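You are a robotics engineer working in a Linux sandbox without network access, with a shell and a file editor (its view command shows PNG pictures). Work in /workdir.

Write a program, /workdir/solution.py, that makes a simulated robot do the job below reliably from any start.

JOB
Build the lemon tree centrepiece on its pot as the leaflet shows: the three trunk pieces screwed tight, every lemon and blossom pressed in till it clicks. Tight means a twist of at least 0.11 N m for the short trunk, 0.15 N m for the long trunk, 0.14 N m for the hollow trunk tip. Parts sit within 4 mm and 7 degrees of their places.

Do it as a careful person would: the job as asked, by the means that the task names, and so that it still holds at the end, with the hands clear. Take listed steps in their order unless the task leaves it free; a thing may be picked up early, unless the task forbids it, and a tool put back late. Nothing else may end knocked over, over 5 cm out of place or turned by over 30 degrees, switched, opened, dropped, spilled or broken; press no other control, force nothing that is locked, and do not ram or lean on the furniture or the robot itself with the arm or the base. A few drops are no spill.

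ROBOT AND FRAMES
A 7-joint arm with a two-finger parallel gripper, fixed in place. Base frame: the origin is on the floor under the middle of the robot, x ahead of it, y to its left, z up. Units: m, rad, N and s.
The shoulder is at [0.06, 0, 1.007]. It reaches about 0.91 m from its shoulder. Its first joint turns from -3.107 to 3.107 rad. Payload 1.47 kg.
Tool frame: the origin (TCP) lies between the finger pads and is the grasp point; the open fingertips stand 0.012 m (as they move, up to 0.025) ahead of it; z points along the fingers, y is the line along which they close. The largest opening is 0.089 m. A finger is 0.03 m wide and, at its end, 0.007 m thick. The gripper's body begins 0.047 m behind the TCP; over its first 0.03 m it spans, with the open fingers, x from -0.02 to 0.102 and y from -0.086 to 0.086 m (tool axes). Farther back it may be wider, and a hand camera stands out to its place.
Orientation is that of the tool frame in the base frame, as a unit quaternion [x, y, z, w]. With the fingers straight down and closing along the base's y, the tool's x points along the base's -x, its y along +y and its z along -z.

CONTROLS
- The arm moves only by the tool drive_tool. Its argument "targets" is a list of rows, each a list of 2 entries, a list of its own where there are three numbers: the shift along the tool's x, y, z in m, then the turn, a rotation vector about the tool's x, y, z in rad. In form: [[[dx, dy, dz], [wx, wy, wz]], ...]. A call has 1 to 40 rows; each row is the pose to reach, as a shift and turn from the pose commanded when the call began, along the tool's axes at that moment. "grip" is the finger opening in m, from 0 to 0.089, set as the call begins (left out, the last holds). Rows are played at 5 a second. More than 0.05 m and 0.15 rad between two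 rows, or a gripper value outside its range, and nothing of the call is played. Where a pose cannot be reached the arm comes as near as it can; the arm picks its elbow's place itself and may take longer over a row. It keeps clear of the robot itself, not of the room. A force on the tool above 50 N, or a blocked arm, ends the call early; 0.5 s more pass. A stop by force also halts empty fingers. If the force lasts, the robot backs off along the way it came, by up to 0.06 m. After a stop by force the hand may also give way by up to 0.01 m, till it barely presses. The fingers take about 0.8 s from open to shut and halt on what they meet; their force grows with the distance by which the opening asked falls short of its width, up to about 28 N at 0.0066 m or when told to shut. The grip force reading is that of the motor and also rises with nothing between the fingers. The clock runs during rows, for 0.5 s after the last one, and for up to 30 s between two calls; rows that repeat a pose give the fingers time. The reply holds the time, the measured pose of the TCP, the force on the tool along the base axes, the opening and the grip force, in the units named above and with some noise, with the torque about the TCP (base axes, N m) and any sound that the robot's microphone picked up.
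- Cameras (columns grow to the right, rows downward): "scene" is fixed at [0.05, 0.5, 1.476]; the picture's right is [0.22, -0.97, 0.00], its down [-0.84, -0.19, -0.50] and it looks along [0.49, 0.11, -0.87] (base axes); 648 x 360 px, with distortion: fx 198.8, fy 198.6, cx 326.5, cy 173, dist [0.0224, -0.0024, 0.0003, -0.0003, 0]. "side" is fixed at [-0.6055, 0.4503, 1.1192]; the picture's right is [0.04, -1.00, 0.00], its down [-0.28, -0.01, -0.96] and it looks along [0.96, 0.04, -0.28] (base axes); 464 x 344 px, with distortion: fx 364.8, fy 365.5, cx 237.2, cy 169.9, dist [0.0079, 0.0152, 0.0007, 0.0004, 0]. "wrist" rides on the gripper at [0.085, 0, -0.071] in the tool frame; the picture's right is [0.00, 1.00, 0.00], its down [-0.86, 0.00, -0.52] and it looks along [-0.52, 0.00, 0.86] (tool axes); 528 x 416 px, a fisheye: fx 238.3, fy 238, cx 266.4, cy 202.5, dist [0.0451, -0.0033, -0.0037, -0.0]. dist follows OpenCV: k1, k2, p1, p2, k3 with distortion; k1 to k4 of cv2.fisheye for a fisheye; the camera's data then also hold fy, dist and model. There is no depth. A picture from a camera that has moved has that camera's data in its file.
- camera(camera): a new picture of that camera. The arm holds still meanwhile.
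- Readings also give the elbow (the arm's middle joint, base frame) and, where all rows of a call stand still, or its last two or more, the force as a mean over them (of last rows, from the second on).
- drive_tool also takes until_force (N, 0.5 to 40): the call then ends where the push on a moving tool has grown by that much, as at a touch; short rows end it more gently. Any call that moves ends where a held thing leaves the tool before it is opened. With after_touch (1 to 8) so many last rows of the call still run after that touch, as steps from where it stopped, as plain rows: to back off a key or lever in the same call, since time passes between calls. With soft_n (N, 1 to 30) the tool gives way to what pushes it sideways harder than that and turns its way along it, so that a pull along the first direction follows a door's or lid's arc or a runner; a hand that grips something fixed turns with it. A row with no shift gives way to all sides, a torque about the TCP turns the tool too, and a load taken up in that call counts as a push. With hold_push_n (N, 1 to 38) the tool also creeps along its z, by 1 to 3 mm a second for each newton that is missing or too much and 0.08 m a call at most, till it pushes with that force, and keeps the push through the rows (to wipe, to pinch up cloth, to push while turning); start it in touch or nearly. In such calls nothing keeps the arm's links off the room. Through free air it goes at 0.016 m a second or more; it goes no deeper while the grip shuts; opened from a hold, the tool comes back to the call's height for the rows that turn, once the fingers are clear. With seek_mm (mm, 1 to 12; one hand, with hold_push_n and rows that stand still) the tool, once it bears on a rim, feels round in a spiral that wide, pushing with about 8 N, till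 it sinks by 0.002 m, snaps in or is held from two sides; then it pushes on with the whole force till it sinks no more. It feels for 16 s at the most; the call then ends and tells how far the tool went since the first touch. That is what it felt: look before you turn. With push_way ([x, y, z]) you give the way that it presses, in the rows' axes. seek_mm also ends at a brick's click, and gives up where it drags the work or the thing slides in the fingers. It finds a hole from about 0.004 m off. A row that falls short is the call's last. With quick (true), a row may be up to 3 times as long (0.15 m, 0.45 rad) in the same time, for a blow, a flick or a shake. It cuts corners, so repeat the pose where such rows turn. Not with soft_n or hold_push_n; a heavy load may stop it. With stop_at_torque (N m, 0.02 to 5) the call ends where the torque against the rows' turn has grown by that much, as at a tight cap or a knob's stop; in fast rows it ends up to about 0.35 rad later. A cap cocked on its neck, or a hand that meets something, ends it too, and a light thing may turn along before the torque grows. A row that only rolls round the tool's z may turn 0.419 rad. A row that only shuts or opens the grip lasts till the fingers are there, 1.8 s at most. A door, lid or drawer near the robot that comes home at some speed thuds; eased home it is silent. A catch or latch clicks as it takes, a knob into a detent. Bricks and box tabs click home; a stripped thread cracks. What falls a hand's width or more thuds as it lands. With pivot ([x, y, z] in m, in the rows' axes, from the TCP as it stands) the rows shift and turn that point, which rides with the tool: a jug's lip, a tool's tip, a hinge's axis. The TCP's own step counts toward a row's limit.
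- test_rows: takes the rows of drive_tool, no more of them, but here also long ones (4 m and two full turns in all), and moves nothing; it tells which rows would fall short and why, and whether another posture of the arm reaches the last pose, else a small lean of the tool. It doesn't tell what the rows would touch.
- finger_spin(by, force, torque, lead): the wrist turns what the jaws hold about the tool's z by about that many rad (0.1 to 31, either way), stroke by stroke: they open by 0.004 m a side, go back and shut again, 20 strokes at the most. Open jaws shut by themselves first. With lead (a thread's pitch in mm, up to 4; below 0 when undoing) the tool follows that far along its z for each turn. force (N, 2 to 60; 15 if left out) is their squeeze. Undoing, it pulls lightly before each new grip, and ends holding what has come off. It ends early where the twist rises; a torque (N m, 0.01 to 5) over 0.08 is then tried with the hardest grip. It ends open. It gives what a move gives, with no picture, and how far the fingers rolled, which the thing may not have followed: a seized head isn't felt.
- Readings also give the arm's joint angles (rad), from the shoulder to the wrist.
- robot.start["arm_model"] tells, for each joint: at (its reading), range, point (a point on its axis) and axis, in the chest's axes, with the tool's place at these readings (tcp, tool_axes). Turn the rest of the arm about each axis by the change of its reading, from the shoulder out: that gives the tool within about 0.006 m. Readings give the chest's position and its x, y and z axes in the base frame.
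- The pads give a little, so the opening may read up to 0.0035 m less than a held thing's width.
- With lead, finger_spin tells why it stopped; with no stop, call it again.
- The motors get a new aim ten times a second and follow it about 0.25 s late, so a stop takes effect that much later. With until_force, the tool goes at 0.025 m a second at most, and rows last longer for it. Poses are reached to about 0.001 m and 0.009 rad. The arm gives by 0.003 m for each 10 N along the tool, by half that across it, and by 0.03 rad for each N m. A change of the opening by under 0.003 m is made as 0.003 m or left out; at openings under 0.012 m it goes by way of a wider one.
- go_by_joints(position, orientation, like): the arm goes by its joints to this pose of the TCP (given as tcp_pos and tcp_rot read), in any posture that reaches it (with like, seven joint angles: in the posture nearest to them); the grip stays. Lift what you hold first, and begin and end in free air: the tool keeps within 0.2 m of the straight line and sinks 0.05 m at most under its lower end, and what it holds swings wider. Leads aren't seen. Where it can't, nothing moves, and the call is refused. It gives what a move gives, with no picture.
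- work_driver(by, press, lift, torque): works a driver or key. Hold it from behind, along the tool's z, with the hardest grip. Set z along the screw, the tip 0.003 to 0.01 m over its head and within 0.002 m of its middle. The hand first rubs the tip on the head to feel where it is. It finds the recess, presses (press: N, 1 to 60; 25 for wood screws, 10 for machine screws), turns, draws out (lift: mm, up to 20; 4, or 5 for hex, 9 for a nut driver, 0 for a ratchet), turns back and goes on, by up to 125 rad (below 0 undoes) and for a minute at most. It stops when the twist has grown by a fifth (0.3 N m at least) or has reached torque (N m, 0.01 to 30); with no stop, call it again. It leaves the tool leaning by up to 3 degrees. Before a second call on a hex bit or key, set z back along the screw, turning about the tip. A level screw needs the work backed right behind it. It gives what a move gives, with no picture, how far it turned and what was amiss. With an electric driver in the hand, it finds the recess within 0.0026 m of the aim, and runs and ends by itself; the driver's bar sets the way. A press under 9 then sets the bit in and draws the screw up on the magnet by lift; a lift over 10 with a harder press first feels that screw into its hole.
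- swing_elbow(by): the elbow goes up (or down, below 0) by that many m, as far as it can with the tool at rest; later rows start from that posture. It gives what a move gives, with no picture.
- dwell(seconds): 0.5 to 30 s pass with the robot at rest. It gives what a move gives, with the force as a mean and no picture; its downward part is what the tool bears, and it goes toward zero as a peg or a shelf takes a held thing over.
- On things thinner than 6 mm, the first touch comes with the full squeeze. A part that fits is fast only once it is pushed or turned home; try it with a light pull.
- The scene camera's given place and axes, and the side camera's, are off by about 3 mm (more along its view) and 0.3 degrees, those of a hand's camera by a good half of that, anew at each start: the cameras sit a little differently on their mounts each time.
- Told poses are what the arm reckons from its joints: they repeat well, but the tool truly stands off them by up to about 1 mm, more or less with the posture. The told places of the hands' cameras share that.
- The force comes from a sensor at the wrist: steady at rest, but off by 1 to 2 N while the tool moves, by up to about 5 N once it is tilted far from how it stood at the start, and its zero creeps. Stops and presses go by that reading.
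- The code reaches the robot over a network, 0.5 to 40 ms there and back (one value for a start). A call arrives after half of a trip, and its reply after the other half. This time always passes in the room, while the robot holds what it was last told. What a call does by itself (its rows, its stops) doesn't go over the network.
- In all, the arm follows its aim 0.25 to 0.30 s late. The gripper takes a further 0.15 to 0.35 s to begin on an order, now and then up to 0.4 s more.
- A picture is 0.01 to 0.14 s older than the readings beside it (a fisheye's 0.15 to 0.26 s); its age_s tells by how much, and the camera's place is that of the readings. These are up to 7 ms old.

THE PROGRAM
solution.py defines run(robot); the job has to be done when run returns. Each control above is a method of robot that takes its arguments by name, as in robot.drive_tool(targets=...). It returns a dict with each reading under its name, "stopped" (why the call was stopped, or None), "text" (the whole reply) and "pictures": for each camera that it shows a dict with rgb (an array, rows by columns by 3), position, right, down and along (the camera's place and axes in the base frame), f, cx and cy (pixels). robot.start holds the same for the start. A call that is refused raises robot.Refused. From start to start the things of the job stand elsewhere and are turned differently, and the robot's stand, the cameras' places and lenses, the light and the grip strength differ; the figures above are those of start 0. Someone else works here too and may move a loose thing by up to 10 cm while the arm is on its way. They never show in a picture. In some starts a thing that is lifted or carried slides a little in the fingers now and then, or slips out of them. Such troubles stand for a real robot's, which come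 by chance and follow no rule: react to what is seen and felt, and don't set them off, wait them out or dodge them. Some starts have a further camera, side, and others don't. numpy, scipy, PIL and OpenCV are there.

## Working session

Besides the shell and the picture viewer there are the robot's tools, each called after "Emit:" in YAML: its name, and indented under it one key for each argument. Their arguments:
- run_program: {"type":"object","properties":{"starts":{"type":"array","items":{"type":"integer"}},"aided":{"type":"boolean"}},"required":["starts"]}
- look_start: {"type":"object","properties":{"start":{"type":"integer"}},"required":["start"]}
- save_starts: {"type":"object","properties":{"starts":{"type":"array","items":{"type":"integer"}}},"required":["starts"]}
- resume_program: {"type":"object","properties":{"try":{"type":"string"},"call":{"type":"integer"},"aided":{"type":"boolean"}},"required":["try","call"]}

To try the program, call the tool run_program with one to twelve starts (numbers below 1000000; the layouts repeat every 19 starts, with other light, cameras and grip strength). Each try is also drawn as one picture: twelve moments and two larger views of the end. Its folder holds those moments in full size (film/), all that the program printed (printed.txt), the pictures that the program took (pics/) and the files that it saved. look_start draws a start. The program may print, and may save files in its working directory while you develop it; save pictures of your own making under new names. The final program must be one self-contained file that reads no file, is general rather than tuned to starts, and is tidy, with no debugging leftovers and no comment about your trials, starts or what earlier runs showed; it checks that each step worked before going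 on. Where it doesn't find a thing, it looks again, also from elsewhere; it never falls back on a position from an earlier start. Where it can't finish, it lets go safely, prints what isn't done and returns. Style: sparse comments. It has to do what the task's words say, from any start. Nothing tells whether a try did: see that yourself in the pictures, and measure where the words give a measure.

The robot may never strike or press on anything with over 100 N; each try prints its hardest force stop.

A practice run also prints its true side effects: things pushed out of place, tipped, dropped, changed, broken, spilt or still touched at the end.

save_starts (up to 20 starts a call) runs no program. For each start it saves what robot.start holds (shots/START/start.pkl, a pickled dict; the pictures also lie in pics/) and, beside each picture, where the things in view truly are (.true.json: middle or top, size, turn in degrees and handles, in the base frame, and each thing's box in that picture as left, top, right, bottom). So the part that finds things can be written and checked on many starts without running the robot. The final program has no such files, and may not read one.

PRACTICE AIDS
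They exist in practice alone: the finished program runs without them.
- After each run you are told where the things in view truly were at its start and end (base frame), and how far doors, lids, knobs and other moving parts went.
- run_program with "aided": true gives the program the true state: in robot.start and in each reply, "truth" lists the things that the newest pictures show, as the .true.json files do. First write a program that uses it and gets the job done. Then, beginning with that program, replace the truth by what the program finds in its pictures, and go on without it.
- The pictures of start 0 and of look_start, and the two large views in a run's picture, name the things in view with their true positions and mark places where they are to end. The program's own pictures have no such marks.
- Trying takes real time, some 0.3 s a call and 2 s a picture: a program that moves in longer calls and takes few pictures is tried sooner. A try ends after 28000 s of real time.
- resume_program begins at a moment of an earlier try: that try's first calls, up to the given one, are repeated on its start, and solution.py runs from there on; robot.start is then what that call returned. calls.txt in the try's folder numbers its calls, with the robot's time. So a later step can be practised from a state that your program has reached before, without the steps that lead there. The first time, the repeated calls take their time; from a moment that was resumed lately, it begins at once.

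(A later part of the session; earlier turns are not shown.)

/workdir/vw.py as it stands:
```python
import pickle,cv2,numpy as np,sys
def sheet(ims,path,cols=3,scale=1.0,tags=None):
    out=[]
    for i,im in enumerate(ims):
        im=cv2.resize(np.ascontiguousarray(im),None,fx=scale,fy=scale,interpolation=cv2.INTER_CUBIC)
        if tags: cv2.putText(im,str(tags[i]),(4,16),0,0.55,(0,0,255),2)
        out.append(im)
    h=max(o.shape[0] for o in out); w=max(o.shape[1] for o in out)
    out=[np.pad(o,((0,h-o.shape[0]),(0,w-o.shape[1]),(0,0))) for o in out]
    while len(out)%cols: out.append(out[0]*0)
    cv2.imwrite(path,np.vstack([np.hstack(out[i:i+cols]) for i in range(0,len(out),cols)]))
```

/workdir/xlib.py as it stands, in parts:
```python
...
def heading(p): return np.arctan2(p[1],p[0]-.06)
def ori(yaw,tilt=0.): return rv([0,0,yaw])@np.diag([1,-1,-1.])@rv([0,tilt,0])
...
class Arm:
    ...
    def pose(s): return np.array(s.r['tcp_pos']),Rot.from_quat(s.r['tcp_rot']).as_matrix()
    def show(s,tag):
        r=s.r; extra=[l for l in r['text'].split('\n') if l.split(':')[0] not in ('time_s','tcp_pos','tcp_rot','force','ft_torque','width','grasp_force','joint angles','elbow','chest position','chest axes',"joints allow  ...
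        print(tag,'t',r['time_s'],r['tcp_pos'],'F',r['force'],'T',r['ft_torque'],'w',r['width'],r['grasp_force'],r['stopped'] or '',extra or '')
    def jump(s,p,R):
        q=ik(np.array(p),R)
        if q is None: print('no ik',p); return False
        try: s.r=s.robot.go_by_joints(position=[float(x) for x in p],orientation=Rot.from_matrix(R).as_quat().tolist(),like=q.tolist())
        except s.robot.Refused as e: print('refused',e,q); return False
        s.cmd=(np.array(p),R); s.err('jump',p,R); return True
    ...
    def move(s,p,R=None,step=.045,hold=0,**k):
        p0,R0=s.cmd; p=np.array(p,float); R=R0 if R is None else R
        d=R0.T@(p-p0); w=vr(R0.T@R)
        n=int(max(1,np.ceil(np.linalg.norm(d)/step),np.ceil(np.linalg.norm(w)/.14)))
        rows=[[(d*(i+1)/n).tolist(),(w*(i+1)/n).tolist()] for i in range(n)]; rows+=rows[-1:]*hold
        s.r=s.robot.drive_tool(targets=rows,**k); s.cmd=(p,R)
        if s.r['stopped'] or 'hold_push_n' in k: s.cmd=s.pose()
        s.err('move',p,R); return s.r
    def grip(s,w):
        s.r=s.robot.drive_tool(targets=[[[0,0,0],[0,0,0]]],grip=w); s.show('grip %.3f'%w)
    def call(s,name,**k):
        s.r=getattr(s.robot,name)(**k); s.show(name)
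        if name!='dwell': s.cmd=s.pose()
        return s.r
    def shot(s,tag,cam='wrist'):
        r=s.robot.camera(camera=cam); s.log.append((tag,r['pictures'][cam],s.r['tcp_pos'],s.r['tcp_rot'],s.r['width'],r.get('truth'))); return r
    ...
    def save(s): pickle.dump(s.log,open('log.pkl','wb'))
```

```bash
cd /workdir; sed -i 's/^np.set_printoptions.*/&\n_f=open("log.txt","w")\ndef print(*a): _f.write(" ".join(map(str,a))+"\\n"); _f.flush()/' xlib.py
cat >> xlib.py <<'E'
POT=np.array([.4269,.4419])
def tip(w): return .012+np.sqrt(.055**2-(.0355-(.089-w)/2)**2)-.042
def tr(r,name):
    return [(t['centre'],t['yaw'],t['tilt']) for t in r.get('truth',[]) if t['name']==name] if isinstance(r.get('truth'),list) else r.get('truth')
E
cat > x2.py <<'E'
def run(robot):
    a=Arm(robot)
    try:
        p=np.array([.449,.184]); R=ori(heading(p)+1.5)
        a.jump([*p,.90],R); a.grip(.06); a.move([*p,.84]); a.shot('pre'); a.move([*p,.778],hold=1); a.shot('at')
        a.grip(0.); a.shot('held'); a.move([*p,.92]); a.shot('lifted')
        a.jump([*POT,.92],ori(heading(POT)+1.5)); a.move([*POT,.872],hold=2); a.shot('over')
        a.move([*POT,.84],until_force=4,step=.004); r=a.shot('touch'); print(tr(r,'short trunk'))
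        a.call('dwell',seconds=.5)
        a.call('drive_tool',targets=[[[0,0,0],[0,0,0]]]*10,hold_push_n=8,seek_mm=4); r=a.shot('seek'); print(tr(r,'short trunk'))
        for i in range(5):
            a.call('finger_spin',by=6.28,force=15,torque=0.13,lead=1.25); print(a.r['joint angles']); r=a.shot('spin'); print(tr(r,'short trunk'))
    finally: a.save()
E
cat xlib.py x2.py > solution.py
```

```text
(no output)
```

Emit:
run_program:
  starts: [0]
  aided: true

```text
start 0: the program ran to its end; ended at 162 s after 28 calls; force stops 0; side effects: none; picture: runs/004_start0/film.png
truly, at the start (base frame, m): large leaf wreath middle [0.725, 0.355, 0.755], turned -44.0 degrees; small leaf wreath middle [0.334, 0.649, 0.755], turned -46.0 degrees; short trunk middle [0.449, 0.184, 0.779], turned -113.0 degrees; long trunk middle [0.576, 0.196, 0.793], turned -13.0 degrees; hollow trunk tip middle [0.461, 0.321, 0.763], turned -104.0 degrees; lemon pick middle [-0.058, 0.662, 0.777], turned 11.0 degrees; lemon pick middle [0.283, 0.406, 0.777], turned 11.0 degrees; lemon pick middle [0.38, 0.249, 0.777], turned -167.0 degrees; lemon pick middle [0.105, 0.457, 0.777], turned -120.0 degrees; lemon pick middle [0.138, 0.607, 0.783], turned -45.0 degrees; lemon pick middle [0.227, 0.596, 0.777], turned 83.0 degrees; lemon pick middle [0.243, 0.503, 0.783], turned -45.0 degrees; blossom pick middle [0.567, 0.27, 0.765], turned -9.0 degrees; blossom pick middle [0.61, 0.018, 0.765], turned -128.0 degrees; blossom pick middle [0.613, 0.53, 0.765], turned -9.0 degrees; blossom pick middle [0.5, 0.144, 0.765], turned -17.0 degrees
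truly, at the end (base frame, m): large leaf wreath middle [0.725, 0.355, 0.755], turned -44.0 degrees; small leaf wreath middle [0.334, 0.649, 0.755], turned -46.0 degrees; short trunk middle [0.427, 0.441, 0.849], turned -81.0 degrees; long trunk middle [0.576, 0.196, 0.793], turned -13.0 degrees; hollow trunk tip middle [0.461, 0.321, 0.763], turned -104.0 degrees; lemon pick middle [-0.058, 0.662, 0.777], turned 11.0 degrees; lemon pick middle [0.283, 0.406, 0.777], turned 11.0 degrees; lemon pick middle [0.38, 0.249, 0.777], turned -167.0 degrees; lemon pick middle [0.105, 0.457, 0.777], turned -120.0 degrees; lemon pick middle [0.138, 0.607, 0.783], turned -45.0 degrees; lemon pick middle [0.227, 0.596, 0.777], turned 83.0 degrees; lemon pick middle [0.243, 0.503, 0.783], turned -45.0 degrees; blossom pick middle [0.567, 0.27, 0.765], turned -9.0 degrees; blossom pick middle [0.61, 0.018, 0.765], turned -128.0 degrees; blossom pick middle [0.613, 0.53, 0.765], turned -9.0 degrees; blossom pick middle [0.5, 0.144, 0.765], turned -17.0 degrees
```

```bash
cd /workdir; cut -c1-420 runs/004_start0/log.txt; python3 -c "
from vw import *
L=pickle.load(open('runs/004_start0/log.pkl','rb'))
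sheet([l[1]['rgb'][150:370,156:376,::-1][::-1,::-1] for l in L],'v/a.png',6,1.3,['%d %s'%(i,l[0]) for i,l in enumerate(L)])
"
```

```text
jump e [ 0.4 -0.2 -0.5] [ 0.  0. -4.] q [-0.033, 0.0, -1.496] t 2.4 [0.4494, 0.1838, 0.8995] F [-0.1, 0.0, 0.0] T [0.01, -0.02, 0.0] w 0.0888 0.1  
grip 0.060 t 3.8 [0.449, 0.1838, 0.8998] F [-0.1, 0.0, 0.2] T [0.01, -0.02, -0.01] w 0.06 0.1  ['mean force: [-0.1, -0.1, 0.14]']
move e [-0.3  0.2 -0.3] [ 1.  2. -1.] q [-0.03, 0.005, -1.503] t 4.8 [0.4487, 0.1842, 0.8397] F [0.2, -0.2, 0.4] T [0.05, 0.02, 0.0] w 0.06 0.1  
move e [-0.3 -0.2 -0.1] [ 1.  2. -1.] q [-0.021, 0.01, -1.508] t 6.0 [0.4487, 0.1838, 0.7779] F [0.2, -0.1, 0.2] T [0.03, 0.01, 0.01] w 0.06 0.1  
grip 0.000 t 7.6 [0.4487, 0.1838, 0.778] F [0.0, -0.1, 0.1] T [0.01, 0.01, 0.01] w 0.0276 27.9  ['mean force: [0.06, -0.09, 0.13]']
move e [-0.1 -0.1  0.1] [ 0.  0. -1.] q [-0.01, 0.0, -1.501] t 9.0 [0.4489, 0.1839, 0.9201] F [0.1, 0.2, -0.3] T [-0.03, 0.0, 0.0] w 0.0276 28.0  
jump e [ 0.1 -1.  -0.3] [ 4. -1.  1.] q [0.042, -0.017, -1.491] t 11.3 [0.427, 0.4409, 0.9197] F [0.0, -0.1, -0.4] T [0.02, -0.01, -0.01] w 0.0276 27.8  
move e [0.1 0.3 0.1] [0. 0. 1.] q [0.049, -0.024, -1.485] t 13.5 [0.427, 0.4422, 0.8721] F [-0.1, -0.3, -0.2] T [0.06, -0.01, 0.0] w 0.0276 27.9  ['mean force: [-0.04, -0.01, -0.35]']
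move e [ 0.2 -0.9 12.8] [-2.  1.  1.] q [0.051, -0.028, -1.484] t 15.5 [0.4271, 0.441, 0.8528] F [0.1, -0.1, 0.3] T [-0.02, -0.02, -0.01] w 0.0276 27.5 stopped in row 7: the force on the tool changed by as much as was asked; the commanded pose now lies on the row's line, as far along as the tool got ["stopped in row 7: the force on the tool changed by as much as was asked; the commanded pose now lies on the row's lin
[([0.427, 0.441, 0.854], -88.0, 0)]
dwell t 16.6 [0.4271, 0.4411, 0.8528] F [0.1, -2.5, 0.8] T [-0.05, 0.0, 0.01] w 0.0276 28.2  ['mean force: [-0.09, -1.78, 0.82]']
drive_tool t 33.7 [0.4264, 0.4404, 0.8524] F [5.4, 6.5, 2.2] T [-0.09, 0.03, 0.02] w 0.0276 27.7  ['mean force: [0.93, -0.76, 7.4]', 'the tool went since the first touch: [-0.0007, -0.0008, -0.0007]']
[([0.426, 0.441, 0.854], -91.0, 0)]
finger_spin t 53.5 [0.4256, 0.4419, 0.8505] F [0.2, -0.3, 0.2] T [0.04, 0.03, 0.0] w 0.0416 0.0  ['mean force: [0.49, -0.72, 0.25]', 'fingers rolled: 6.283', 'strokes: 3']
[1.063, 0.475, -0.216, 1.761, 0.14, 0.916, 1.573]
[([0.427, 0.441, 0.853], -90.0, 0)]
finger_spin t 83.4 [0.4269, 0.4406, 0.8497] F [0.1, -0.1, 0.1] T [0.02, 0.01, 0.0] w 0.0416 0.1  ['mean force: [0.16, -0.28, 0.03]', 'fingers rolled: 6.283', 'strokes: 4']
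[0.951, 0.459, -0.093, 1.782, 0.08, 0.887, 1.6]
[([0.427, 0.441, 0.852], -90.0, 0)]
finger_spin t 112.7 [0.4267, 0.4404, 0.8484] F [0.3, -0.3, 0.1] T [0.05, 0.05, 0.01] w 0.0416 0.0  ['mean force: [0.13, -0.33, 0.12]', 'fingers rolled: 6.283', 'strokes: 3']
[0.892, 0.454, -0.024, 1.792, 0.04, 0.873, 1.627]
[([0.427, 0.441, 0.85], -91.0, 0)]
finger_spin t 150.0 [0.4271, 0.4409, 0.8474] F [0.1, -0.5, 0.3] T [0.07, 0.0, 0.01] w 0.0416 0.1 the twist at the wrist rose to the torque asked for ['mean force: [0.02, -0.51, 0.38]', 'fingers rolled: 5.515', 'strokes: 4', 'stopped: the twist at the wrist rose to the torque asked for']
[0.675, 0.469, 0.223, 1.787, -0.11, 0.878, 0.496]
[([0.427, 0.441, 0.849], -79.0, 0)]
finger_spin t 161.7 [0.4271, 0.4411, 0.8475] F [0.0, -0.2, 0.4] T [0.04, 0.0, 0.0] w 0.0416 0.0 the twist at the wrist rose to the torque asked for ['mean force: [0.04, -0.29, 0.35]', 'fingers rolled: 0.017', 'strokes: 2', 'stopped: the twist at the wrist rose to the torque asked for']
[0.681, 0.469, 0.22, 1.784, -0.115, 0.881, 0.517]
[([0.427, 0.441, 0.849], -81.0, 0)]
```

View /workdir/v/a.png

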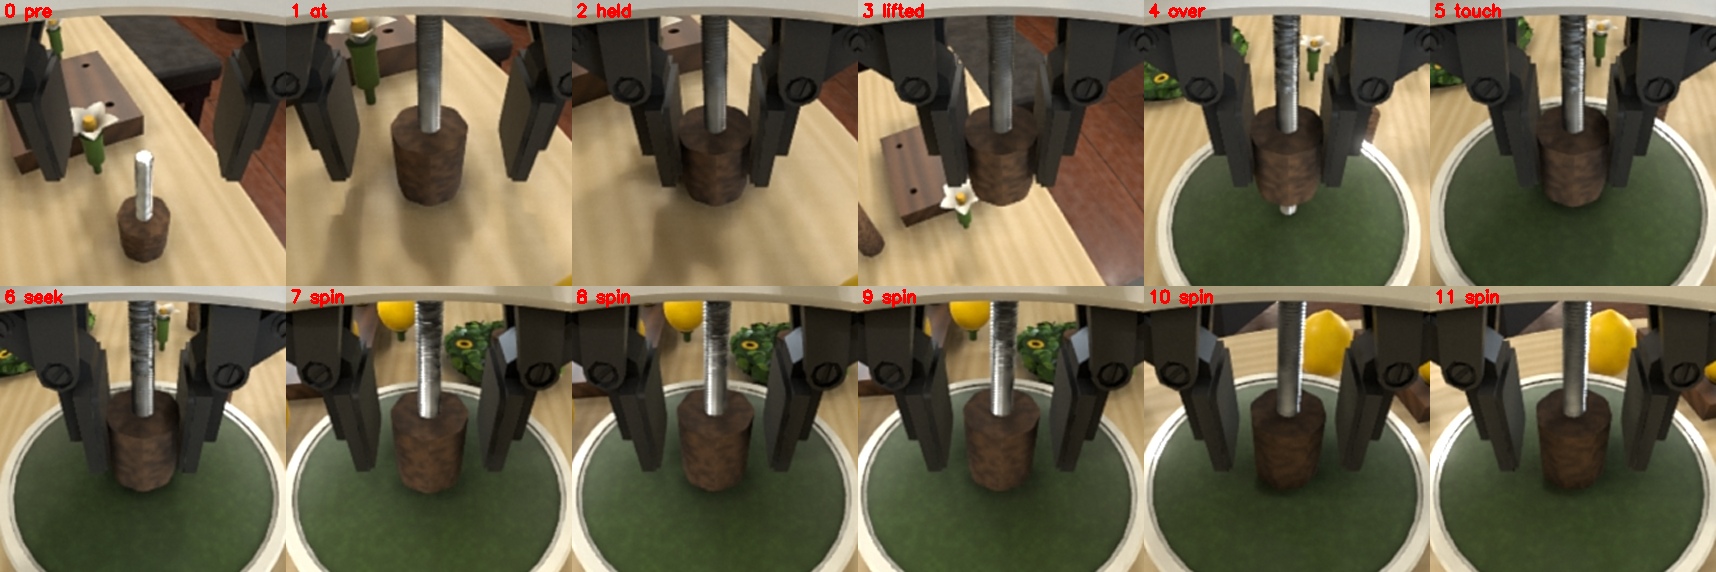

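```bash
cd /workdir; tail -4 runs/004_start0/calls.txt; cat > x3.py <<'E'
def run(robot):
    a=Arm(robot)
    try:
        a.grip(0.)
        for i in range(30):
            r=robot.drive_tool(targets=[[[0,0,0],[0,0,.04]]]*4); a.r=r
            y=np.degrees(np.arctan2(a.pose()[1][1,0],a.pose()[1][0,0]))
            rr=robot.camera(camera='wrist') if i%3==2 else {}
            print(i,round(y,1),r['ft_torque'],r['force'],r['stopped'],[l for l in r['text'].split('\n') if 'sound' in l or 'hear' in l or 'mean' in l],tr(rr,'short trunk'))
        a.grip(.05); a.shot('end')
    finally: a.save()
E
cat xlib.py x3.py > solution.py
```

```text
25 150.0 s finger_spin
26 150.1 s camera
27 161.7 s finger_spin
28 161.7 s camera
```

Emit:
resume_program:
  try: "004_start0"
  call: 25
  aided: true

```text
start 0: the program ran to its end; ended at 195 s after 43 calls; force stops 0; side effects: none; picture: runs/005_start0/film.png
truly, at the start (base frame, m): large leaf wreath middle [0.725, 0.355, 0.755], turned -44.0 degrees; small leaf wreath middle [0.334, 0.649, 0.755], turned -46.0 degrees; short trunk middle [0.449, 0.184, 0.779], turned -113.0 degrees; long trunk middle [0.576, 0.196, 0.793], turned -13.0 degrees; hollow trunk tip middle [0.461, 0.321, 0.763], turned -104.0 degrees; lemon pick middle [-0.058, 0.662, 0.777], turned 11.0 degrees; lemon pick middle [0.283, 0.406, 0.777], turned 11.0 degrees; lemon pick middle [0.38, 0.249, 0.777], turned -167.0 degrees; lemon pick middle [0.105, 0.457, 0.777], turned -120.0 degrees; lemon pick middle [0.138, 0.607, 0.783], turned -45.0 degrees; lemon pick middle [0.227, 0.596, 0.777], turned 83.0 degrees; lemon pick middle [0.243, 0.503, 0.783], turned -45.0 degrees; blossom pick middle [0.567, 0.27, 0.765],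 turned -9.0 degrees; blossom pick middle [0.61, 0.018, 0.765], turned -128.0 degrees; blossom pick middle [0.613, 0.53, 0.765], turned -9.0 degrees; blossom pick middle [0.5, 0.144, 0.765], turned -17.0 degrees
truly, at the end (base frame, m): large leaf wreath middle [0.725, 0.355, 0.755], turned -44.0 degrees; small leaf wreath middle [0.334, 0.649, 0.755], turned -46.0 degrees; short trunk middle [0.427, 0.441, 0.849], turned -89.0 degrees; long trunk middle [0.576, 0.196, 0.793], turned -13.0 degrees; hollow trunk tip middle [0.461, 0.321, 0.763], turned -104.0 degrees; lemon pick middle [-0.058, 0.662, 0.777], turned 11.0 degrees; lemon pick middle [0.283, 0.406, 0.777], turned 11.0 degrees; lemon pick middle [0.38, 0.249, 0.777], turned -167.0 degrees; lemon pick middle [0.105, 0.457, 0.777], turned -120.0 degrees; lemon pick middle [0.138, 0.607, 0.783], turned -45.0 degrees; lemon pick middle [0.227, 0.596, 0.777], turned 83.0 degrees; lemon pick middle [0.243, 0.503, 0.783], turned -45.0 degrees; blossom pick middle [0.567, 0.27, 0.765], turned -9.0 degrees; blossom pick middle [0.61, 0.018, 0.765], turned -128.0 degrees; blossom pick middle [0.613, 0.53, 0.765], turned -9.0 degrees; blossom pick middle [0.5, 0.144, 0.765], turned -17.0 degrees
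```

```bash
cd /workdir; cut -c1-220 runs/005_start0/log.txt
```

```text
grip 0.000 t 151.4 [0.4272, 0.4409, 0.8475] F [0.1, -0.4, 0.6] T [0.04, -0.01, 0.0] w 0.0276 27.4  ['mean force: [0.03, -0.49, 0.53]']
0 23.9 [0.07, -0.04, 0.15] [0.2, -0.7, 0.5] None ['mean force: [0.24, -0.63, 0.52]'] None
1 21.2 [-0.17, -0.08, 0.18] [0.5, 0.3, 0.4] None ['mean force: [0.51, -0.11, 0.45]'] None
2 19.2 [-0.17, -0.05, 0.15] [0.6, 0.1, 0.6] None ['mean force: [0.42, 0.24, 0.53]'] [([0.427, 0.441, 0.849], -85.0, 0)]
3 16.8 [-0.28, -0.1, 0.2] [0.3, 0.7, 0.5] None ['mean force: [0.18, 0.47, 0.52]'] None
4 14.5 [-0.14, -0.1, 0.25] [-0.5, -0.3, 0.5] None ['mean force: [-0.26, -0.09, 0.6]'] None
5 12.4 [-0.2, -0.08, 0.31] [-2.6, -1.1, 1.0] None ['mean force: [-2.01, -0.93, 0.96]'] [([0.427, 0.441, 0.849], -89.0, 0)]
6 10.3 [-0.11, -0.02, 0.35] [-2.6, -1.7, 1.1] None ['mean force: [-2.57, -1.65, 1.15]'] None
7 7.9 [-0.17, -0.01, 0.31] [-2.9, -1.4, 1.3] None ['mean force: [-2.82, -1.6, 1.32]'] None
8 5.3 [-0.04, 0.05, 0.21] [-1.7, -0.7, 0.6] None ['mean force: [-1.61, -0.76, 0.66]'] [([0.427, 0.441, 0.849], -89.0, 0)]
9 3.0 [-0.12, 0.0, 0.21] [-1.9, -0.9, 0.8] None ['mean force: [-2.0, -0.95, 0.69]'] None
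10 0.5 [-0.05, -0.01, 0.18] [-0.2, 0.1, 0.3] None ['mean force: [-0.52, 0.03, 0.36]'] None
11 -1.8 [-0.01, -0.02, 0.11] [-0.6, -0.1, 0.4] None ['mean force: [-0.48, -0.09, 0.43]'] [([0.427, 0.441, 0.849], -89.0, 0)]
12 -4.0 [-0.14, 0.02, 0.1] [-2.3, -1.0, 1.1] None ['mean force: [-1.92, -0.79, 1.11]'] None
13 -6.3 [-0.14, 0.0, 0.02] [-0.3, 0.1, 0.5] None ['mean force: [-0.48, 0.24, 0.48]'] None
14 -8.4 [-0.07, 0.04, 0.1] [-0.9, 0.3, 0.8] None ['mean force: [-0.73, 0.13, 0.86]'] [([0.427, 0.441, 0.849], -89.0, 0)]
15 -10.9 [-0.14, 0.03, 0.12] [-2.9, -0.6, 1.3] None ['mean force: [-2.86, -0.75, 1.32]'] None
16 -13.1 [-0.18, -0.01, 0.25] [-2.7, -0.5, 1.2] None ['mean force: [-2.71, -0.57, 1.26]'] None
17 -15.3 [-0.17, 0.03, 0.3] [-2.6, -0.7, 1.0] None ['mean force: [-2.7, -0.54, 1.09]'] [([0.427, 0.441, 0.849], -89.0, 0)]
18 -17.5 [-0.16, 0.07, 0.3] [-1.9, -1.1, 1.0] None ['mean force: [-2.04, -0.87, 1.03]'] None
19 -19.8 [-0.16, 0.02, 0.28] [0.6, -0.4, 0.4] None ['mean force: [0.18, -0.36, 0.49]'] None
20 -21.9 [-0.18, 0.06, 0.24] [0.5, 0.5, 0.5] None ['mean force: [-0.03, 0.26, 0.64]'] [([0.427, 0.441, 0.849], -89.0, 0)]
21 -24.5 [-0.04, 0.01, 0.17] [-1.0, 0.7, 0.6] None ['mean force: [-0.66, 0.59, 0.66]'] None
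22 -27.0 [-0.03, 0.04, 0.17] [-2.2, -1.5, 0.8] None ['mean force: [-1.92, -1.2, 1.03]'] None
23 -29.3 [-0.1, 0.06, 0.15] [0.1, -0.4, 0.4] None ['mean force: [-0.1, -0.69, 0.45]'] [([0.427, 0.441, 0.849], -89.0, 0)]
24 -31.3 [-0.06, 0.07, 0.14] [-0.5, 0.6, 0.7] None ['mean force: [-0.29, 0.28, 0.63]'] None
25 -33.6 [0.01, 0.01, 0.14] [-2.7, -0.4, 1.1] None ['mean force: [-2.25, -0.06, 0.99]'] None
26 -35.7 [-0.05, 0.09, 0.16] [-3.0, 0.3, 1.6] None ['mean force: [-3.03, 0.32, 1.59]'] [([0.427, 0.441, 0.849], -89.0, 0)]
27 -38.1 [-0.02, 0.08, 0.1] [-2.1, 2.1, 0.9] None ['mean force: [-2.13, 2.09, 0.86]'] None
28 -40.8 [-0.06, 0.06, 0.07] [-2.0, 1.4, 0.8] None ['mean force: [-1.84, 1.44, 0.65]'] None
29 -42.6 [-0.1, 0.13, 0.12] [-2.2, -1.0, 1.2] None ['mean force: [-2.12, -0.75, 1.16]'] [([0.427, 0.441, 0.849], -89.0, 0)]
grip 0.050 t 194.7 [0.427, 0.4411, 0.8479] F [0.1, -0.1, 0.5] T [0.02, 0.02, 0.01] w 0.0496 0.1  ['mean force: [-0.35, -0.19, 0.55]']
```

```bash
cd /workdir; sed -i "s/r\['stopped'\] or '',extra or ''/(r['stopped'] or '')[:60],[e[:110] for e in extra if not e.startswith('stopped')] or ''/" xlib.py
cat > x4.py <<'E'
def run(robot):
    a=Arm(robot)
    def fetch(p,z,R,w,wo,name):
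        # p,z: fingertip middle
        t=np.r_[p,z]-R[:,2]*tip(w)
        a.move([*a.cmd[0][:2],max(.95,a.cmd[0][2])]); a.grip(wo)
        a.jump([t[0],t[1],t[2]+.08],R); a.shot('pre '+name); a.move(t,hold=1); a.shot('at'); a.grip(0.); a.shot('held')
        a.move(t+[0,0,.08]); r=a.shot('lift'); print(tr(r,name)); return t
    def put(p,z,R,w,name,h=.03,f=4):
        t=np.r_[p,z]-R[:,2]*tip(w)
        q=a.cmd[0]; a.jump([.06+(q[0]-.06)*.85,q[1]*.85,1.05],a.cmd[1])
        a.jump([t[0],t[1],1.05],R); a.move(t+[0,0,h],hold=2); a.shot('over')
        a.move(t-[0,0,.003],until_force=f,step=.003); a.call('dwell',seconds=.5); r=a.shot('touch'); print('expected',t,tr(r,name)); return t
    try:
        p=np.array([.7245,.355]); R=ori(heading(p),.22)
        fetch(p,.74+.016+.005,R,.032,.06,'large leaf wreath')
        put(POT,.842+.021,R,.032,'large leaf wreath',.055)
        a.grip(.05); r=a.shot('rel'); print(tr(r,'large leaf wreath'))
        p=np.array([.576,.196]); R=ori(heading(p)-1.5)
        fetch(p,.74+.040,R,.025,.05,'long trunk')
        put(POT,.872+.040,ori(heading(POT)+1.5),.025,'long trunk',.025)
        a.call('finger_spin',by=31,force=15,torque=0.22,lead=1.25); r=a.shot('spin'); print(tr(r,'long trunk'),tr(r,'large leaf wreath'))
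        a.call('finger_spin',by=31,force=15,torque=0.22,lead=1.25); r=a.shot('spin'); print(tr(r,'long trunk'),tr(r,'large leaf wreath'))
        a.move([*POT,1.03]); r=a.shot('above'); y=np.radians(tr(r,'large leaf wreath')[0][1])
        for p,k in (([.1055,.4573],2),([.283,.406],3)):
            p=np.array(p); R=ori(heading(p)+1.5)
            fetch(p,.74+.030,R,.047,.075,'lemon pick')
            an=y+k*np.pi/2; s=POT+.063*np.array([np.cos(an),np.sin(an)])
            t=put(s,.846+.030,ori(an),.047,'lemon pick',.025)
            for f in (5,8,12):
                a.move(t-[0,0,.008],until_force=f,step=.002); a.call('dwell',seconds=.5)
            r=a.shot('pressed'); print(tr(r,'lemon pick'))
            a.grip(.06); a.move([*s,1.03]); r=a.shot('above');print(tr(r,'lemon pick'))
        p=np.array([.61,.018]); R=ori(heading(p)+1.5)
        fetch(p,.74+.020,R,.0125,.05,'blossom pick')
        a.shot('side','side')
    finally: a.save()
E
cat xlib.py x4.py > solution.py
```

```text
(no output)
```

Emit:
resume_program:
  try: "004_start0"
  call: 25
  aided: true

```text
start 0: the program ran to its end; ended at 383 s after 107 calls; force stops 0; side effects: tree blossom is still touched; picture: runs/006_start0/film.png
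truly, at the start (base frame, m): large leaf wreath middle [0.725, 0.355, 0.755], turned -44.0 degrees; small leaf wreath middle [0.334, 0.649, 0.755], turned -46.0 degrees; short trunk middle [0.449, 0.184, 0.779], turned -113.0 degrees; long trunk middle [0.576, 0.196, 0.793], turned -13.0 degrees; hollow trunk tip middle [0.461, 0.321, 0.763], turned -104.0 degrees; lemon pick middle [-0.058, 0.662, 0.777], turned 11.0 degrees; lemon pick middle [0.283, 0.406, 0.777], turned 11.0 degrees; lemon pick middle [0.38, 0.249, 0.777], turned -167.0 degrees; lemon pick middle [0.105, 0.457, 0.777], turned -120.0 degrees; lemon pick middle [0.138, 0.607, 0.783], turned -45.0 degrees; lemon pick middle [0.227, 0.596, 0.777], turned 83.0 degrees; lemon pick middle [0.243, 0.503, 0.783], turned -45.0 degrees; blossom pick middle [0.567, 0.27, 0.765], turned -9.0 degrees; blossom pick middle [0.61, 0.018, 0.765], turned -128.0 degrees; blossom pick middle [0.613, 0.53, 0.765], turned -9.0 degrees; blossom pick middle [0.5, 0.144, 0.765], turned -17.0 degrees
truly, at the end (base frame, m): large leaf wreath middle [0.426, 0.441, 0.857], turned -51.0 degrees; small leaf wreath middle [0.334, 0.649, 0.755], turned -46.0 degrees; short trunk middle [0.427, 0.441, 0.849], turned -88.0 degrees; long trunk middle [0.427, 0.441, 0.925], turned -86.0 degrees; hollow trunk tip middle [0.461, 0.321, 0.763], turned -104.0 degrees; lemon pick middle [-0.058, 0.662, 0.777], turned 11.0 degrees; lemon pick middle [0.377, 0.402, 0.882], turned 84.0 degrees; lemon pick middle [0.38, 0.249, 0.777], turned -167.0 degrees; lemon pick middle [0.386, 0.489, 0.882], turned -160.0 degrees; lemon pick middle [0.138, 0.607, 0.783], turned -45.0 degrees; lemon pick middle [0.227, 0.596, 0.777], turned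 83.0 degrees; lemon pick middle [0.243, 0.503, 0.783], turned -45.0 degrees; blossom pick middle [0.567, 0.27, 0.765], turned -9.0 degrees; blossom pick middle [0.61, 0.018, 0.846], turned -128.0 degrees; blossom pick middle [0.613, 0.53, 0.765], turned -9.0 degrees; blossom pick middle [0.5, 0.144, 0.765], turned -17.0 degrees
```

```bash
cd /workdir; grep -v "^jump" runs/006_start0/log.txt | sed -E 's/ q \[[^]]*\]//; s/ T \[[^]]*\]//; s/stopped in row ([0-9]+): the force on the tool changed.{0,25}/STOP\1/' | cut -c1-215 | grep -v "^grip 0.0[567]"; python3 -c "
from vw import *
L=pickle.load(open('runs/006_start0/log.pkl','rb'))
S=[(i,l) for i,l in enumerate(L) if l[0] not in('side','at')]
sheet([l[1]['rgb'][130:370,146:386,::-1][::-1,::-1] for i,l in S],'v/a.png',8,1.0,['%d %s'%(i,l[0]) for i,l in S])
"
```

```text
move e [-0.5 -0.3  0.6] [ 2. -2. -0.] t 151.4 [0.4267, 0.4405, 0.9506] F [0.0, -0.4, 0.4] w 0.0416 0.0  
move e [-0.3 -0.1  0.2] [ 1.  1. -1.] t 157.0 [0.7195, 0.3524, 0.7852] F [-0.3, -0.6, 0.5] w 0.0596 0.1  
grip 0.000 t 158.9 [0.7195, 0.3524, 0.7853] F [0.0, -0.5, 0.7] w 0.0312 27.8  ['mean force: [-0.17, -0.61, 0.66]']
move e [-0.2  0.   0.6] [-2.  3. -1.] t 160.1 [0.7196, 0.3525, 0.8656] F [0.0, -0.5, 0.1] w 0.0312 28.0  
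[([0.725, 0.355, 0.836], -44.0, 0)]
move e [-0.5 -0.6  0.2] [-2.  3. -1.] t 164.6 [0.4217, 0.4388, 0.9422] F [-0.1, -0.6, 0.1] w 0.0312 27.6  ['mean force: [0.14, -0.34, -0.18]']
move e [ 0.5  0.5 49.3] [-2.  3. -1.] t 166.3 [0.4227, 0.4399, 0.9333] F [-0.1, -0.8, 1.0] w 0.0312 27.7 STOP5
dwell t 167.3 [0.4228, 0.4399, 0.9333] F [-0.3, -0.7, 0.8] w 0.0312 27.7  ['mean force: [-0.25, -0.81, 0.85]']
expected [0.4222 0.4394 0.887 ] [([0.428, 0.443, 0.903], -45.0, 0)]
[([0.427, 0.441, 0.857], -42.0, 0)]
move e [-0.6 -0.6 -0.4] [ 2. -2.  1.] t 169.3 [0.4221, 0.4393, 0.9496] F [-0.2, -0.5, 0.3] w 0.0496 0.1  
move e [-0.5  1.  -0.1] [-3. -1. -2.] t 174.1 [0.5755, 0.197, 0.8048] F [0.0, -0.4, 0.6] w 0.0496 0.1  
grip 0.000 t 176.3 [0.5758, 0.1959, 0.8048] F [0.0, -0.1, 0.7] w 0.0248 28.1  ['mean force: [-0.02, -0.29, 0.66]']
move e [-0.4 -0.8 -1.2] [-4.  0. -2.] t 177.3 [0.5756, 0.1952, 0.8837] F [-0.1, -0.3, -0.4] w 0.0248 28.1  
[([0.576, 0.194, 0.872], -13.0, 0)]
move e [-0.4 -0.2 -0.3] [-2.  1. -1.] t 184.0 [0.4265, 0.4417, 0.9616] F [0.2, -0.3, 0.1] w 0.0248 28.0  ['mean force: [0.51, 0.07, -0.24]']
move e [ 0.3 -0.5 17.7] [-2.  1. -1.] t 185.8 [0.4272, 0.4414, 0.9516] F [0.3, -0.1, -0.1] w 0.0248 28.1 STOP6
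dwell t 186.8 [0.4273, 0.4415, 0.9517] F [0.1, -0.2, -0.1] w 0.0248 27.5  ['mean force: [0.12, -0.31, -0.06]']
expected [0.4269 0.4419 0.9369] [([0.426, 0.442, 0.94], -172.0, 0)]
finger_spin t 252.3 [0.4267, 0.4407, 0.9488] F [0.4, -0.3, 0.7] w 0.0376 0.0  ['mean force: [0.32, -0.3, 0.71]', 'fingers rolled: 20.071', 'strokes: 7']
[([0.427, 0.441, 0.927], 124.0, 0)] [([0.427, 0.441, 0.857], -42.0, 0)]
finger_spin t 317.7 [0.4268, 0.4411, 0.9479] F [0.0, -0.1, 0.7] w 0.0376 0.1 the twist at the wrist rose to the torque asked for ['mean force: [0.0, -0.15, 0.7]', 'fingers rolled: 9.687', 'strokes: 7']
[([0.427, 0.441, 0.925], -86.0, 0)] [([0.426, 0.441, 0.857], -51.0, 0)]
move e [-0.5 -0.5 -0.3] [0. 0. 0.] t 318.7 [0.4264, 0.4414, 1.0297] F [0.0, 0.1, 0.1] w 0.0376 0.0  
move e [-0.1 -0.4  0. ] [0. 0. 0.] t 319.5 [0.4268, 0.4415, 1.03] F [0.0, 0.1, 0.6] w 0.0376 0.1  ['mean force: [-0.05, 0.02, 0.67]']
move e [-0.1 -0.5 -0.3] [-4.  2. -2.] t 324.9 [0.1054, 0.4568, 0.7928] F [-0.2, 0.0, 0.8] w 0.0744 0.1  
grip 0.000 t 326.9 [0.1054, 0.4568, 0.793] F [0.0, -0.1, 0.9] w 0.0472 28.3  ['mean force: [-0.09, -0.07, 0.88]']
move e [ 0.9 -0.3  0.1] [-4.  2. -2.] t 328.1 [0.1064, 0.457, 0.8732] F [0.0, -0.3, 0.4] w 0.0472 27.7  
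[([-0.058, 0.662, 0.777], 11.0, 0), ([0.283, 0.406, 0.777], 11.0, 0), ([0.38, 0.249, 0.777], -167.0, 0), ([0.106, 0.457, 0.857], -120.0, 0), ([0.138, 0.607, 0.783], -45.0, 0), ([0.227, 0.596, 0.777], 83.0, 0), ([0.2
move e [ 0.2 -0.2  0.5] [ 4.  0. -1.] t 332.8 [0.3875, 0.4907, 0.9246] F [0.1, -0.1, 0.6] w 0.0472 27.7  ['mean force: [0.21, 0.19, 0.05]']
move e [ 0.2  0.2 14.8] [ 4.  0. -1.] t 334.7 [0.3875, 0.4911, 0.9109] F [-0.1, -0.3, 1.1] w 0.0472 27.4 STOP7
dwell t 335.8 [0.3875, 0.4911, 0.9109] F [0.0, -0.3, 0.9] w 0.0472 28.3  ['mean force: [-0.12, -0.28, 1.0]']
expected [0.3873 0.4909 0.8991] [([-0.058, 0.662, 0.777], 11.0, 0), ([0.283, 0.406, 0.777], 11.0, 0), ([0.38, 0.249, 0.777], -167.0, 0), ([0.387, 0.491, 0.895], -161.0, 0), ([0.138, 0.607, 0.783], -45.0, 0), ([0.227
move e [ 0.1  0.2 19.8] [-1.  3.  0.] t 337.1 [0.3874, 0.4911, 0.9109] F [-0.2, -0.3, 1.2] w 0.0472 28.0 STOP4
dwell t 338.1 [0.3874, 0.4912, 0.9109] F [-0.3, -0.3, 1.1] w 0.0472 27.6  ['mean force: [-0.2, -0.28, 1.1]']
move e [ 0.4  0.7 19.8] [-1. -2. -0.] t 339.6 [0.3877, 0.4916, 0.9109] F [-0.2, -0.4, 1.4] w 0.0472 27.7 STOP5
dwell t 340.6 [0.3877, 0.4908, 0.9109] F [-0.1, -0.1, 0.6] w 0.0472 27.9  ['mean force: [-0.2, -0.16, 1.0]']
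move e [ 0.3  0.3 19.8] [ 3. -4. -0.] t 342.4 [0.3876, 0.4912, 0.9109] F [-0.4, -0.3, 1.3] w 0.0472 27.8 STOP6
dwell t 343.4 [0.3877, 0.4913, 0.9109] F [-0.3, -0.3, 1.0] w 0.0472 27.8  ['mean force: [-0.28, -0.34, 1.13]']
[([-0.058, 0.662, 0.777], 11.0, 0), ([0.283, 0.406, 0.777], 11.0, 0), ([0.38, 0.249, 0.777], -167.0, 0), ([0.388, 0.491, 0.895], -161.0, 1), ([0.138, 0.607, 0.783], -45.0, 0), ([0.227, 0.596, 0.777], 83.0, 0), ([0.2
move e [0.6 0.1 0.5] [0. 0. 0.] t 345.9 [0.3879, 0.491, 1.0305] F [0.0, 0.3, 0.9] w 0.0596 0.0  
[([-0.058, 0.662, 0.777], 11.0, 0), ([0.283, 0.406, 0.777], 11.0, 0), ([0.38, 0.249, 0.777], -167.0, 0), ([0.386, 0.489, 0.882], -160.0, 0), ([0.138, 0.607, 0.783], -45.0, 0), ([0.227, 0.596, 0.777], 83.0, 0), ([0.2
move e [ 0.2  0.3 -0.4] [-4.  2.  0.] t 346.8 [0.3875, 0.4912, 1.0296] F [0.0, 0.0, 0.8] w 0.0596 0.0  ['mean force: [-0.05, 0.09, 0.69]']
move e [-0.5 -0.2  0.2] [-4. -1.  1.] t 350.9 [0.2825, 0.4058, 0.7933] F [0.0, -0.1, 0.8] w 0.0744 0.0  
grip 0.000 t 352.9 [0.2824, 0.406, 0.7937] F [-0.1, 0.0, 0.7] w 0.0472 27.9  ['mean force: [-0.1, -0.11, 0.79]']
move e [-0.1  0.1 -0.3] [-1. -2.  2.] t 353.9 [0.2829, 0.4061, 0.8728] F [0.2, 0.1, 0.5] w 0.0472 27.6  
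[([-0.058, 0.662, 0.777], 11.0, 0), ([0.283, 0.407, 0.857], 11.0, 0), ([0.38, 0.249, 0.777], -167.0, 0), ([0.386, 0.489, 0.882], -160.0, 0), ([0.138, 0.607, 0.783], -45.0, 0), ([0.227, 0.596, 0.777], 83.0, 0), ([0.2
move e [-0.3 -0.3  0.1] [2. 1. 0.] t 359.2 [0.3776, 0.402, 0.9242] F [0.1, 0.0, 0.3] w 0.0472 27.9  ['mean force: [0.37, 0.32, -0.07]']
move e [ 0.2  0.1 14.4] [-1.  2.  0.] t 361.2 [0.3781, 0.4024, 0.9105] F [-0.3, -0.3, 0.7] w 0.0472 27.4 STOP7
dwell t 362.2 [0.3781, 0.4026, 0.9108] F [-0.2, 0.0, 0.4] w 0.0472 28.0  ['mean force: [-0.23, -0.06, 0.52]']
expected [0.3779 0.4023 0.8991] [([-0.058, 0.662, 0.777], 11.0, 0), ([0.378, 0.402, 0.894], 83.0, 0), ([0.38, 0.249, 0.777], -167.0, 0), ([0.386, 0.489, 0.882], -160.0, 0), ([0.138, 0.607, 0.783], -45.0, 0), ([0.227
move e [ 0.3  0.2 19.4] [ 1. -2. -0.] t 363.4 [0.3782, 0.4025, 0.9105] F [0.0, -0.1, 0.4] w 0.0472 27.7 STOP3
dwell t 364.4 [0.3781, 0.4027, 0.9107] F [0.0, -0.1, 0.3] w 0.0472 27.3  ['mean force: [-0.01, -0.11, 0.42]']
move e [ 0.6  0.6 19.4] [-1.  2.  0.] t 365.8 [0.3785, 0.4029, 0.9105] F [0.0, -0.2, 0.2] w 0.0472 27.8 STOP4
dwell t 366.9 [0.3777, 0.4026, 0.911] F [1.0, 0.2, 0.7] w 0.0472 27.9  ['mean force: [0.59, -0.03, 0.57]']
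move e [ 0.2 -0.2  8.1] [ 3. -1. -0.] t 369.6 [0.3781, 0.4021, 0.8992] F [0.3, -1.0, 2.5] w 0.0472 27.7 STOP10
dwell t 370.6 [0.3782, 0.4021, 0.8993] F [-0.1, -0.9, 2.4] w 0.0472 27.7  ['mean force: [-0.04, -0.99, 2.39]']
[([-0.058, 0.662, 0.777], 11.0, 0), ([0.378, 0.402, 0.883], 83.0, 1), ([0.38, 0.249, 0.777], -167.0, 0), ([0.386, 0.489, 0.882], -160.0, 0), ([0.138, 0.607, 0.783], -45.0, 0), ([0.227, 0.596, 0.777], 83.0, 0), ([0.2
move e [-0.7 -0.4 -0.5] [0. 0. 0.] t 373.0 [0.3772, 0.4019, 1.0295] F [-0.1, -0.4, 0.4] w 0.0604 0.1  
[([-0.058, 0.662, 0.777], 11.0, 0), ([0.377, 0.402, 0.882], 84.0, 0), ([0.38, 0.249, 0.777], -167.0, 0), ([0.386, 0.489, 0.882], -160.0, 0), ([0.138, 0.607, 0.783], -45.0, 0), ([0.227, 0.596, 0.777], 83.0, 0), ([0.2
move e [-0.8  0.  -0.7] [0. 0. 0.] t 373.9 [0.3771, 0.4023, 1.0293] F [0.0, -0.1, 0.3] w 0.0604 0.1  ['mean force: [-0.06, -0.18, 0.37]']
move e [-0.1  0.2 -0.1] [ 4. -1. -2.] t 379.6 [0.6099, 0.0182, 0.7848] F [0.0, -0.1, 0.6] w 0.0504 0.0  
grip 0.000 t 381.4 [0.61, 0.0182, 0.785] F [-0.2, -0.2, 0.6] w 0.0296 27.6  ['mean force: [-0.11, -0.08, 0.63]']
move e [ 0.3 -0.2  0.3] [ 3. -0. -2.] t 383.2 [0.6103, 0.0178, 0.8652] F [0.0, -0.1, 0.3] w 0.0296 28.1  
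[([0.567, 0.27, 0.765], -9.0, 0), ([0.61, 0.018, 0.846], -128.0, 0), ([0.613, 0.53, 0.765], -9.0, 0), ([0.5, 0.144, 0.765], -17.0, 0)]
```

View /workdir/v/a.png

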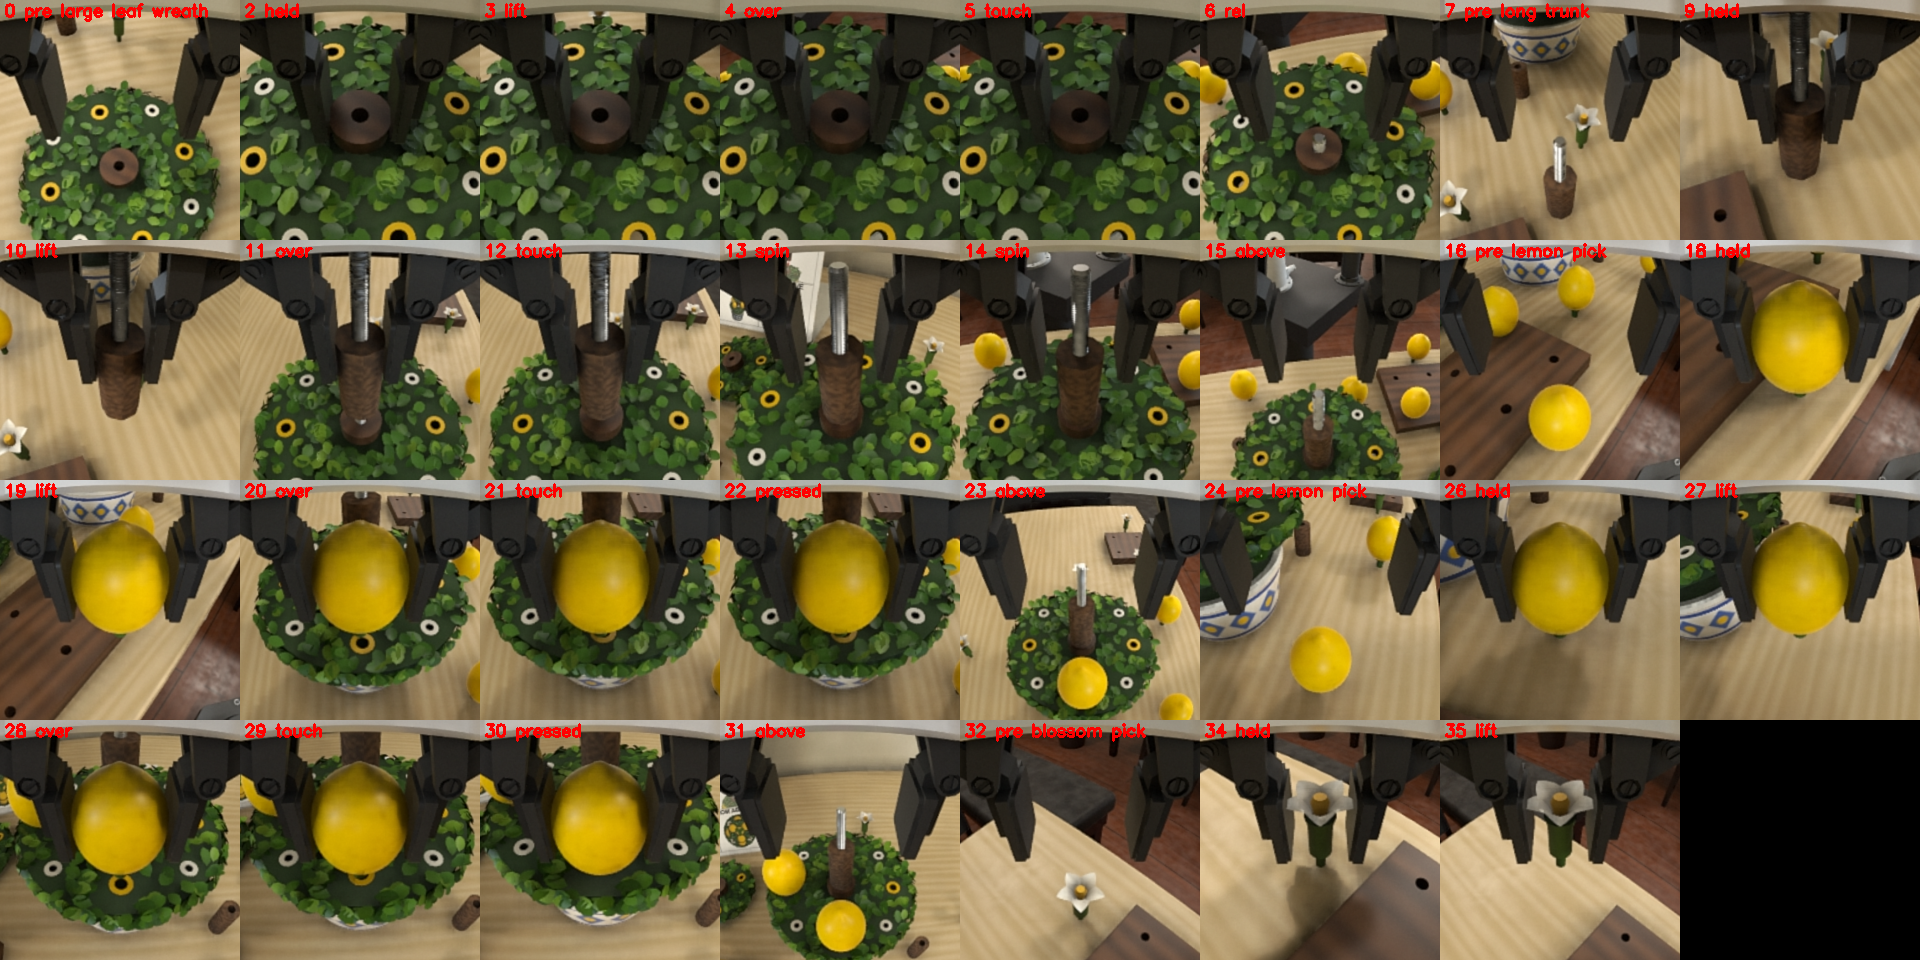

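```bash
cd /workdir; grep -n -E "^(8[89]|9[0-9]) " runs/006_start0/calls.txt | tr '\n' ';'; tail -3 runs/006_start0/calls.txt; awk '$2>367 && $2<372' runs/006_start0/calls.txt
cat > x5.py <<'E'
def run(robot):
    a=Arm(robot)
    try:
        t=a.cmd[0].copy()
        for f in (10,15,20,25,30):
            a.move(t-[0,0,.012],until_force=f,step=.002); print(a.r['text'].split('\n')[-3:], [k for k in a.r])
        a.call('drive_tool',targets=[[[0,0,0],[0,0,0]]]*10,hold_push_n=20)
        r=a.shot('p'); print([x for x in tr(r,'lemon pick') if x[0][2]>.8])
        a.move(t,hold=2)
        for i in range(4): a.move(t+[0,0,.001*(i+1)],hold=2)
        a.grip(.06)
        r=a.shot('p'); print([x for x in tr(r,'lemon pick') if x[0][2]>.8])
    finally: a.save()
E
cat xlib.py x5.py > solution.py
```

```text
88:88 340.6 s dwell;89:89 342.4 s drive_tool;90:90 343.4 s dwell;91:91 343.4 s camera;92:92 344.6 s drive_tool;93:93 345.9 s drive_tool;94:94 346.0 s camera;95:95 346.8 s drive_tool;96:96 347.9 s drive_tool;97:97 349.7 s go_by_joints;98:98 349.7 s camera;99:99 350.9 s drive_tool;130 383.2 s drive_tool
131 383.3 s camera
132 383.3 s camera
116 369.6 s drive_tool
117 370.6 s dwell
118 370.7 s camera
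119 371.9 s drive_tool
```

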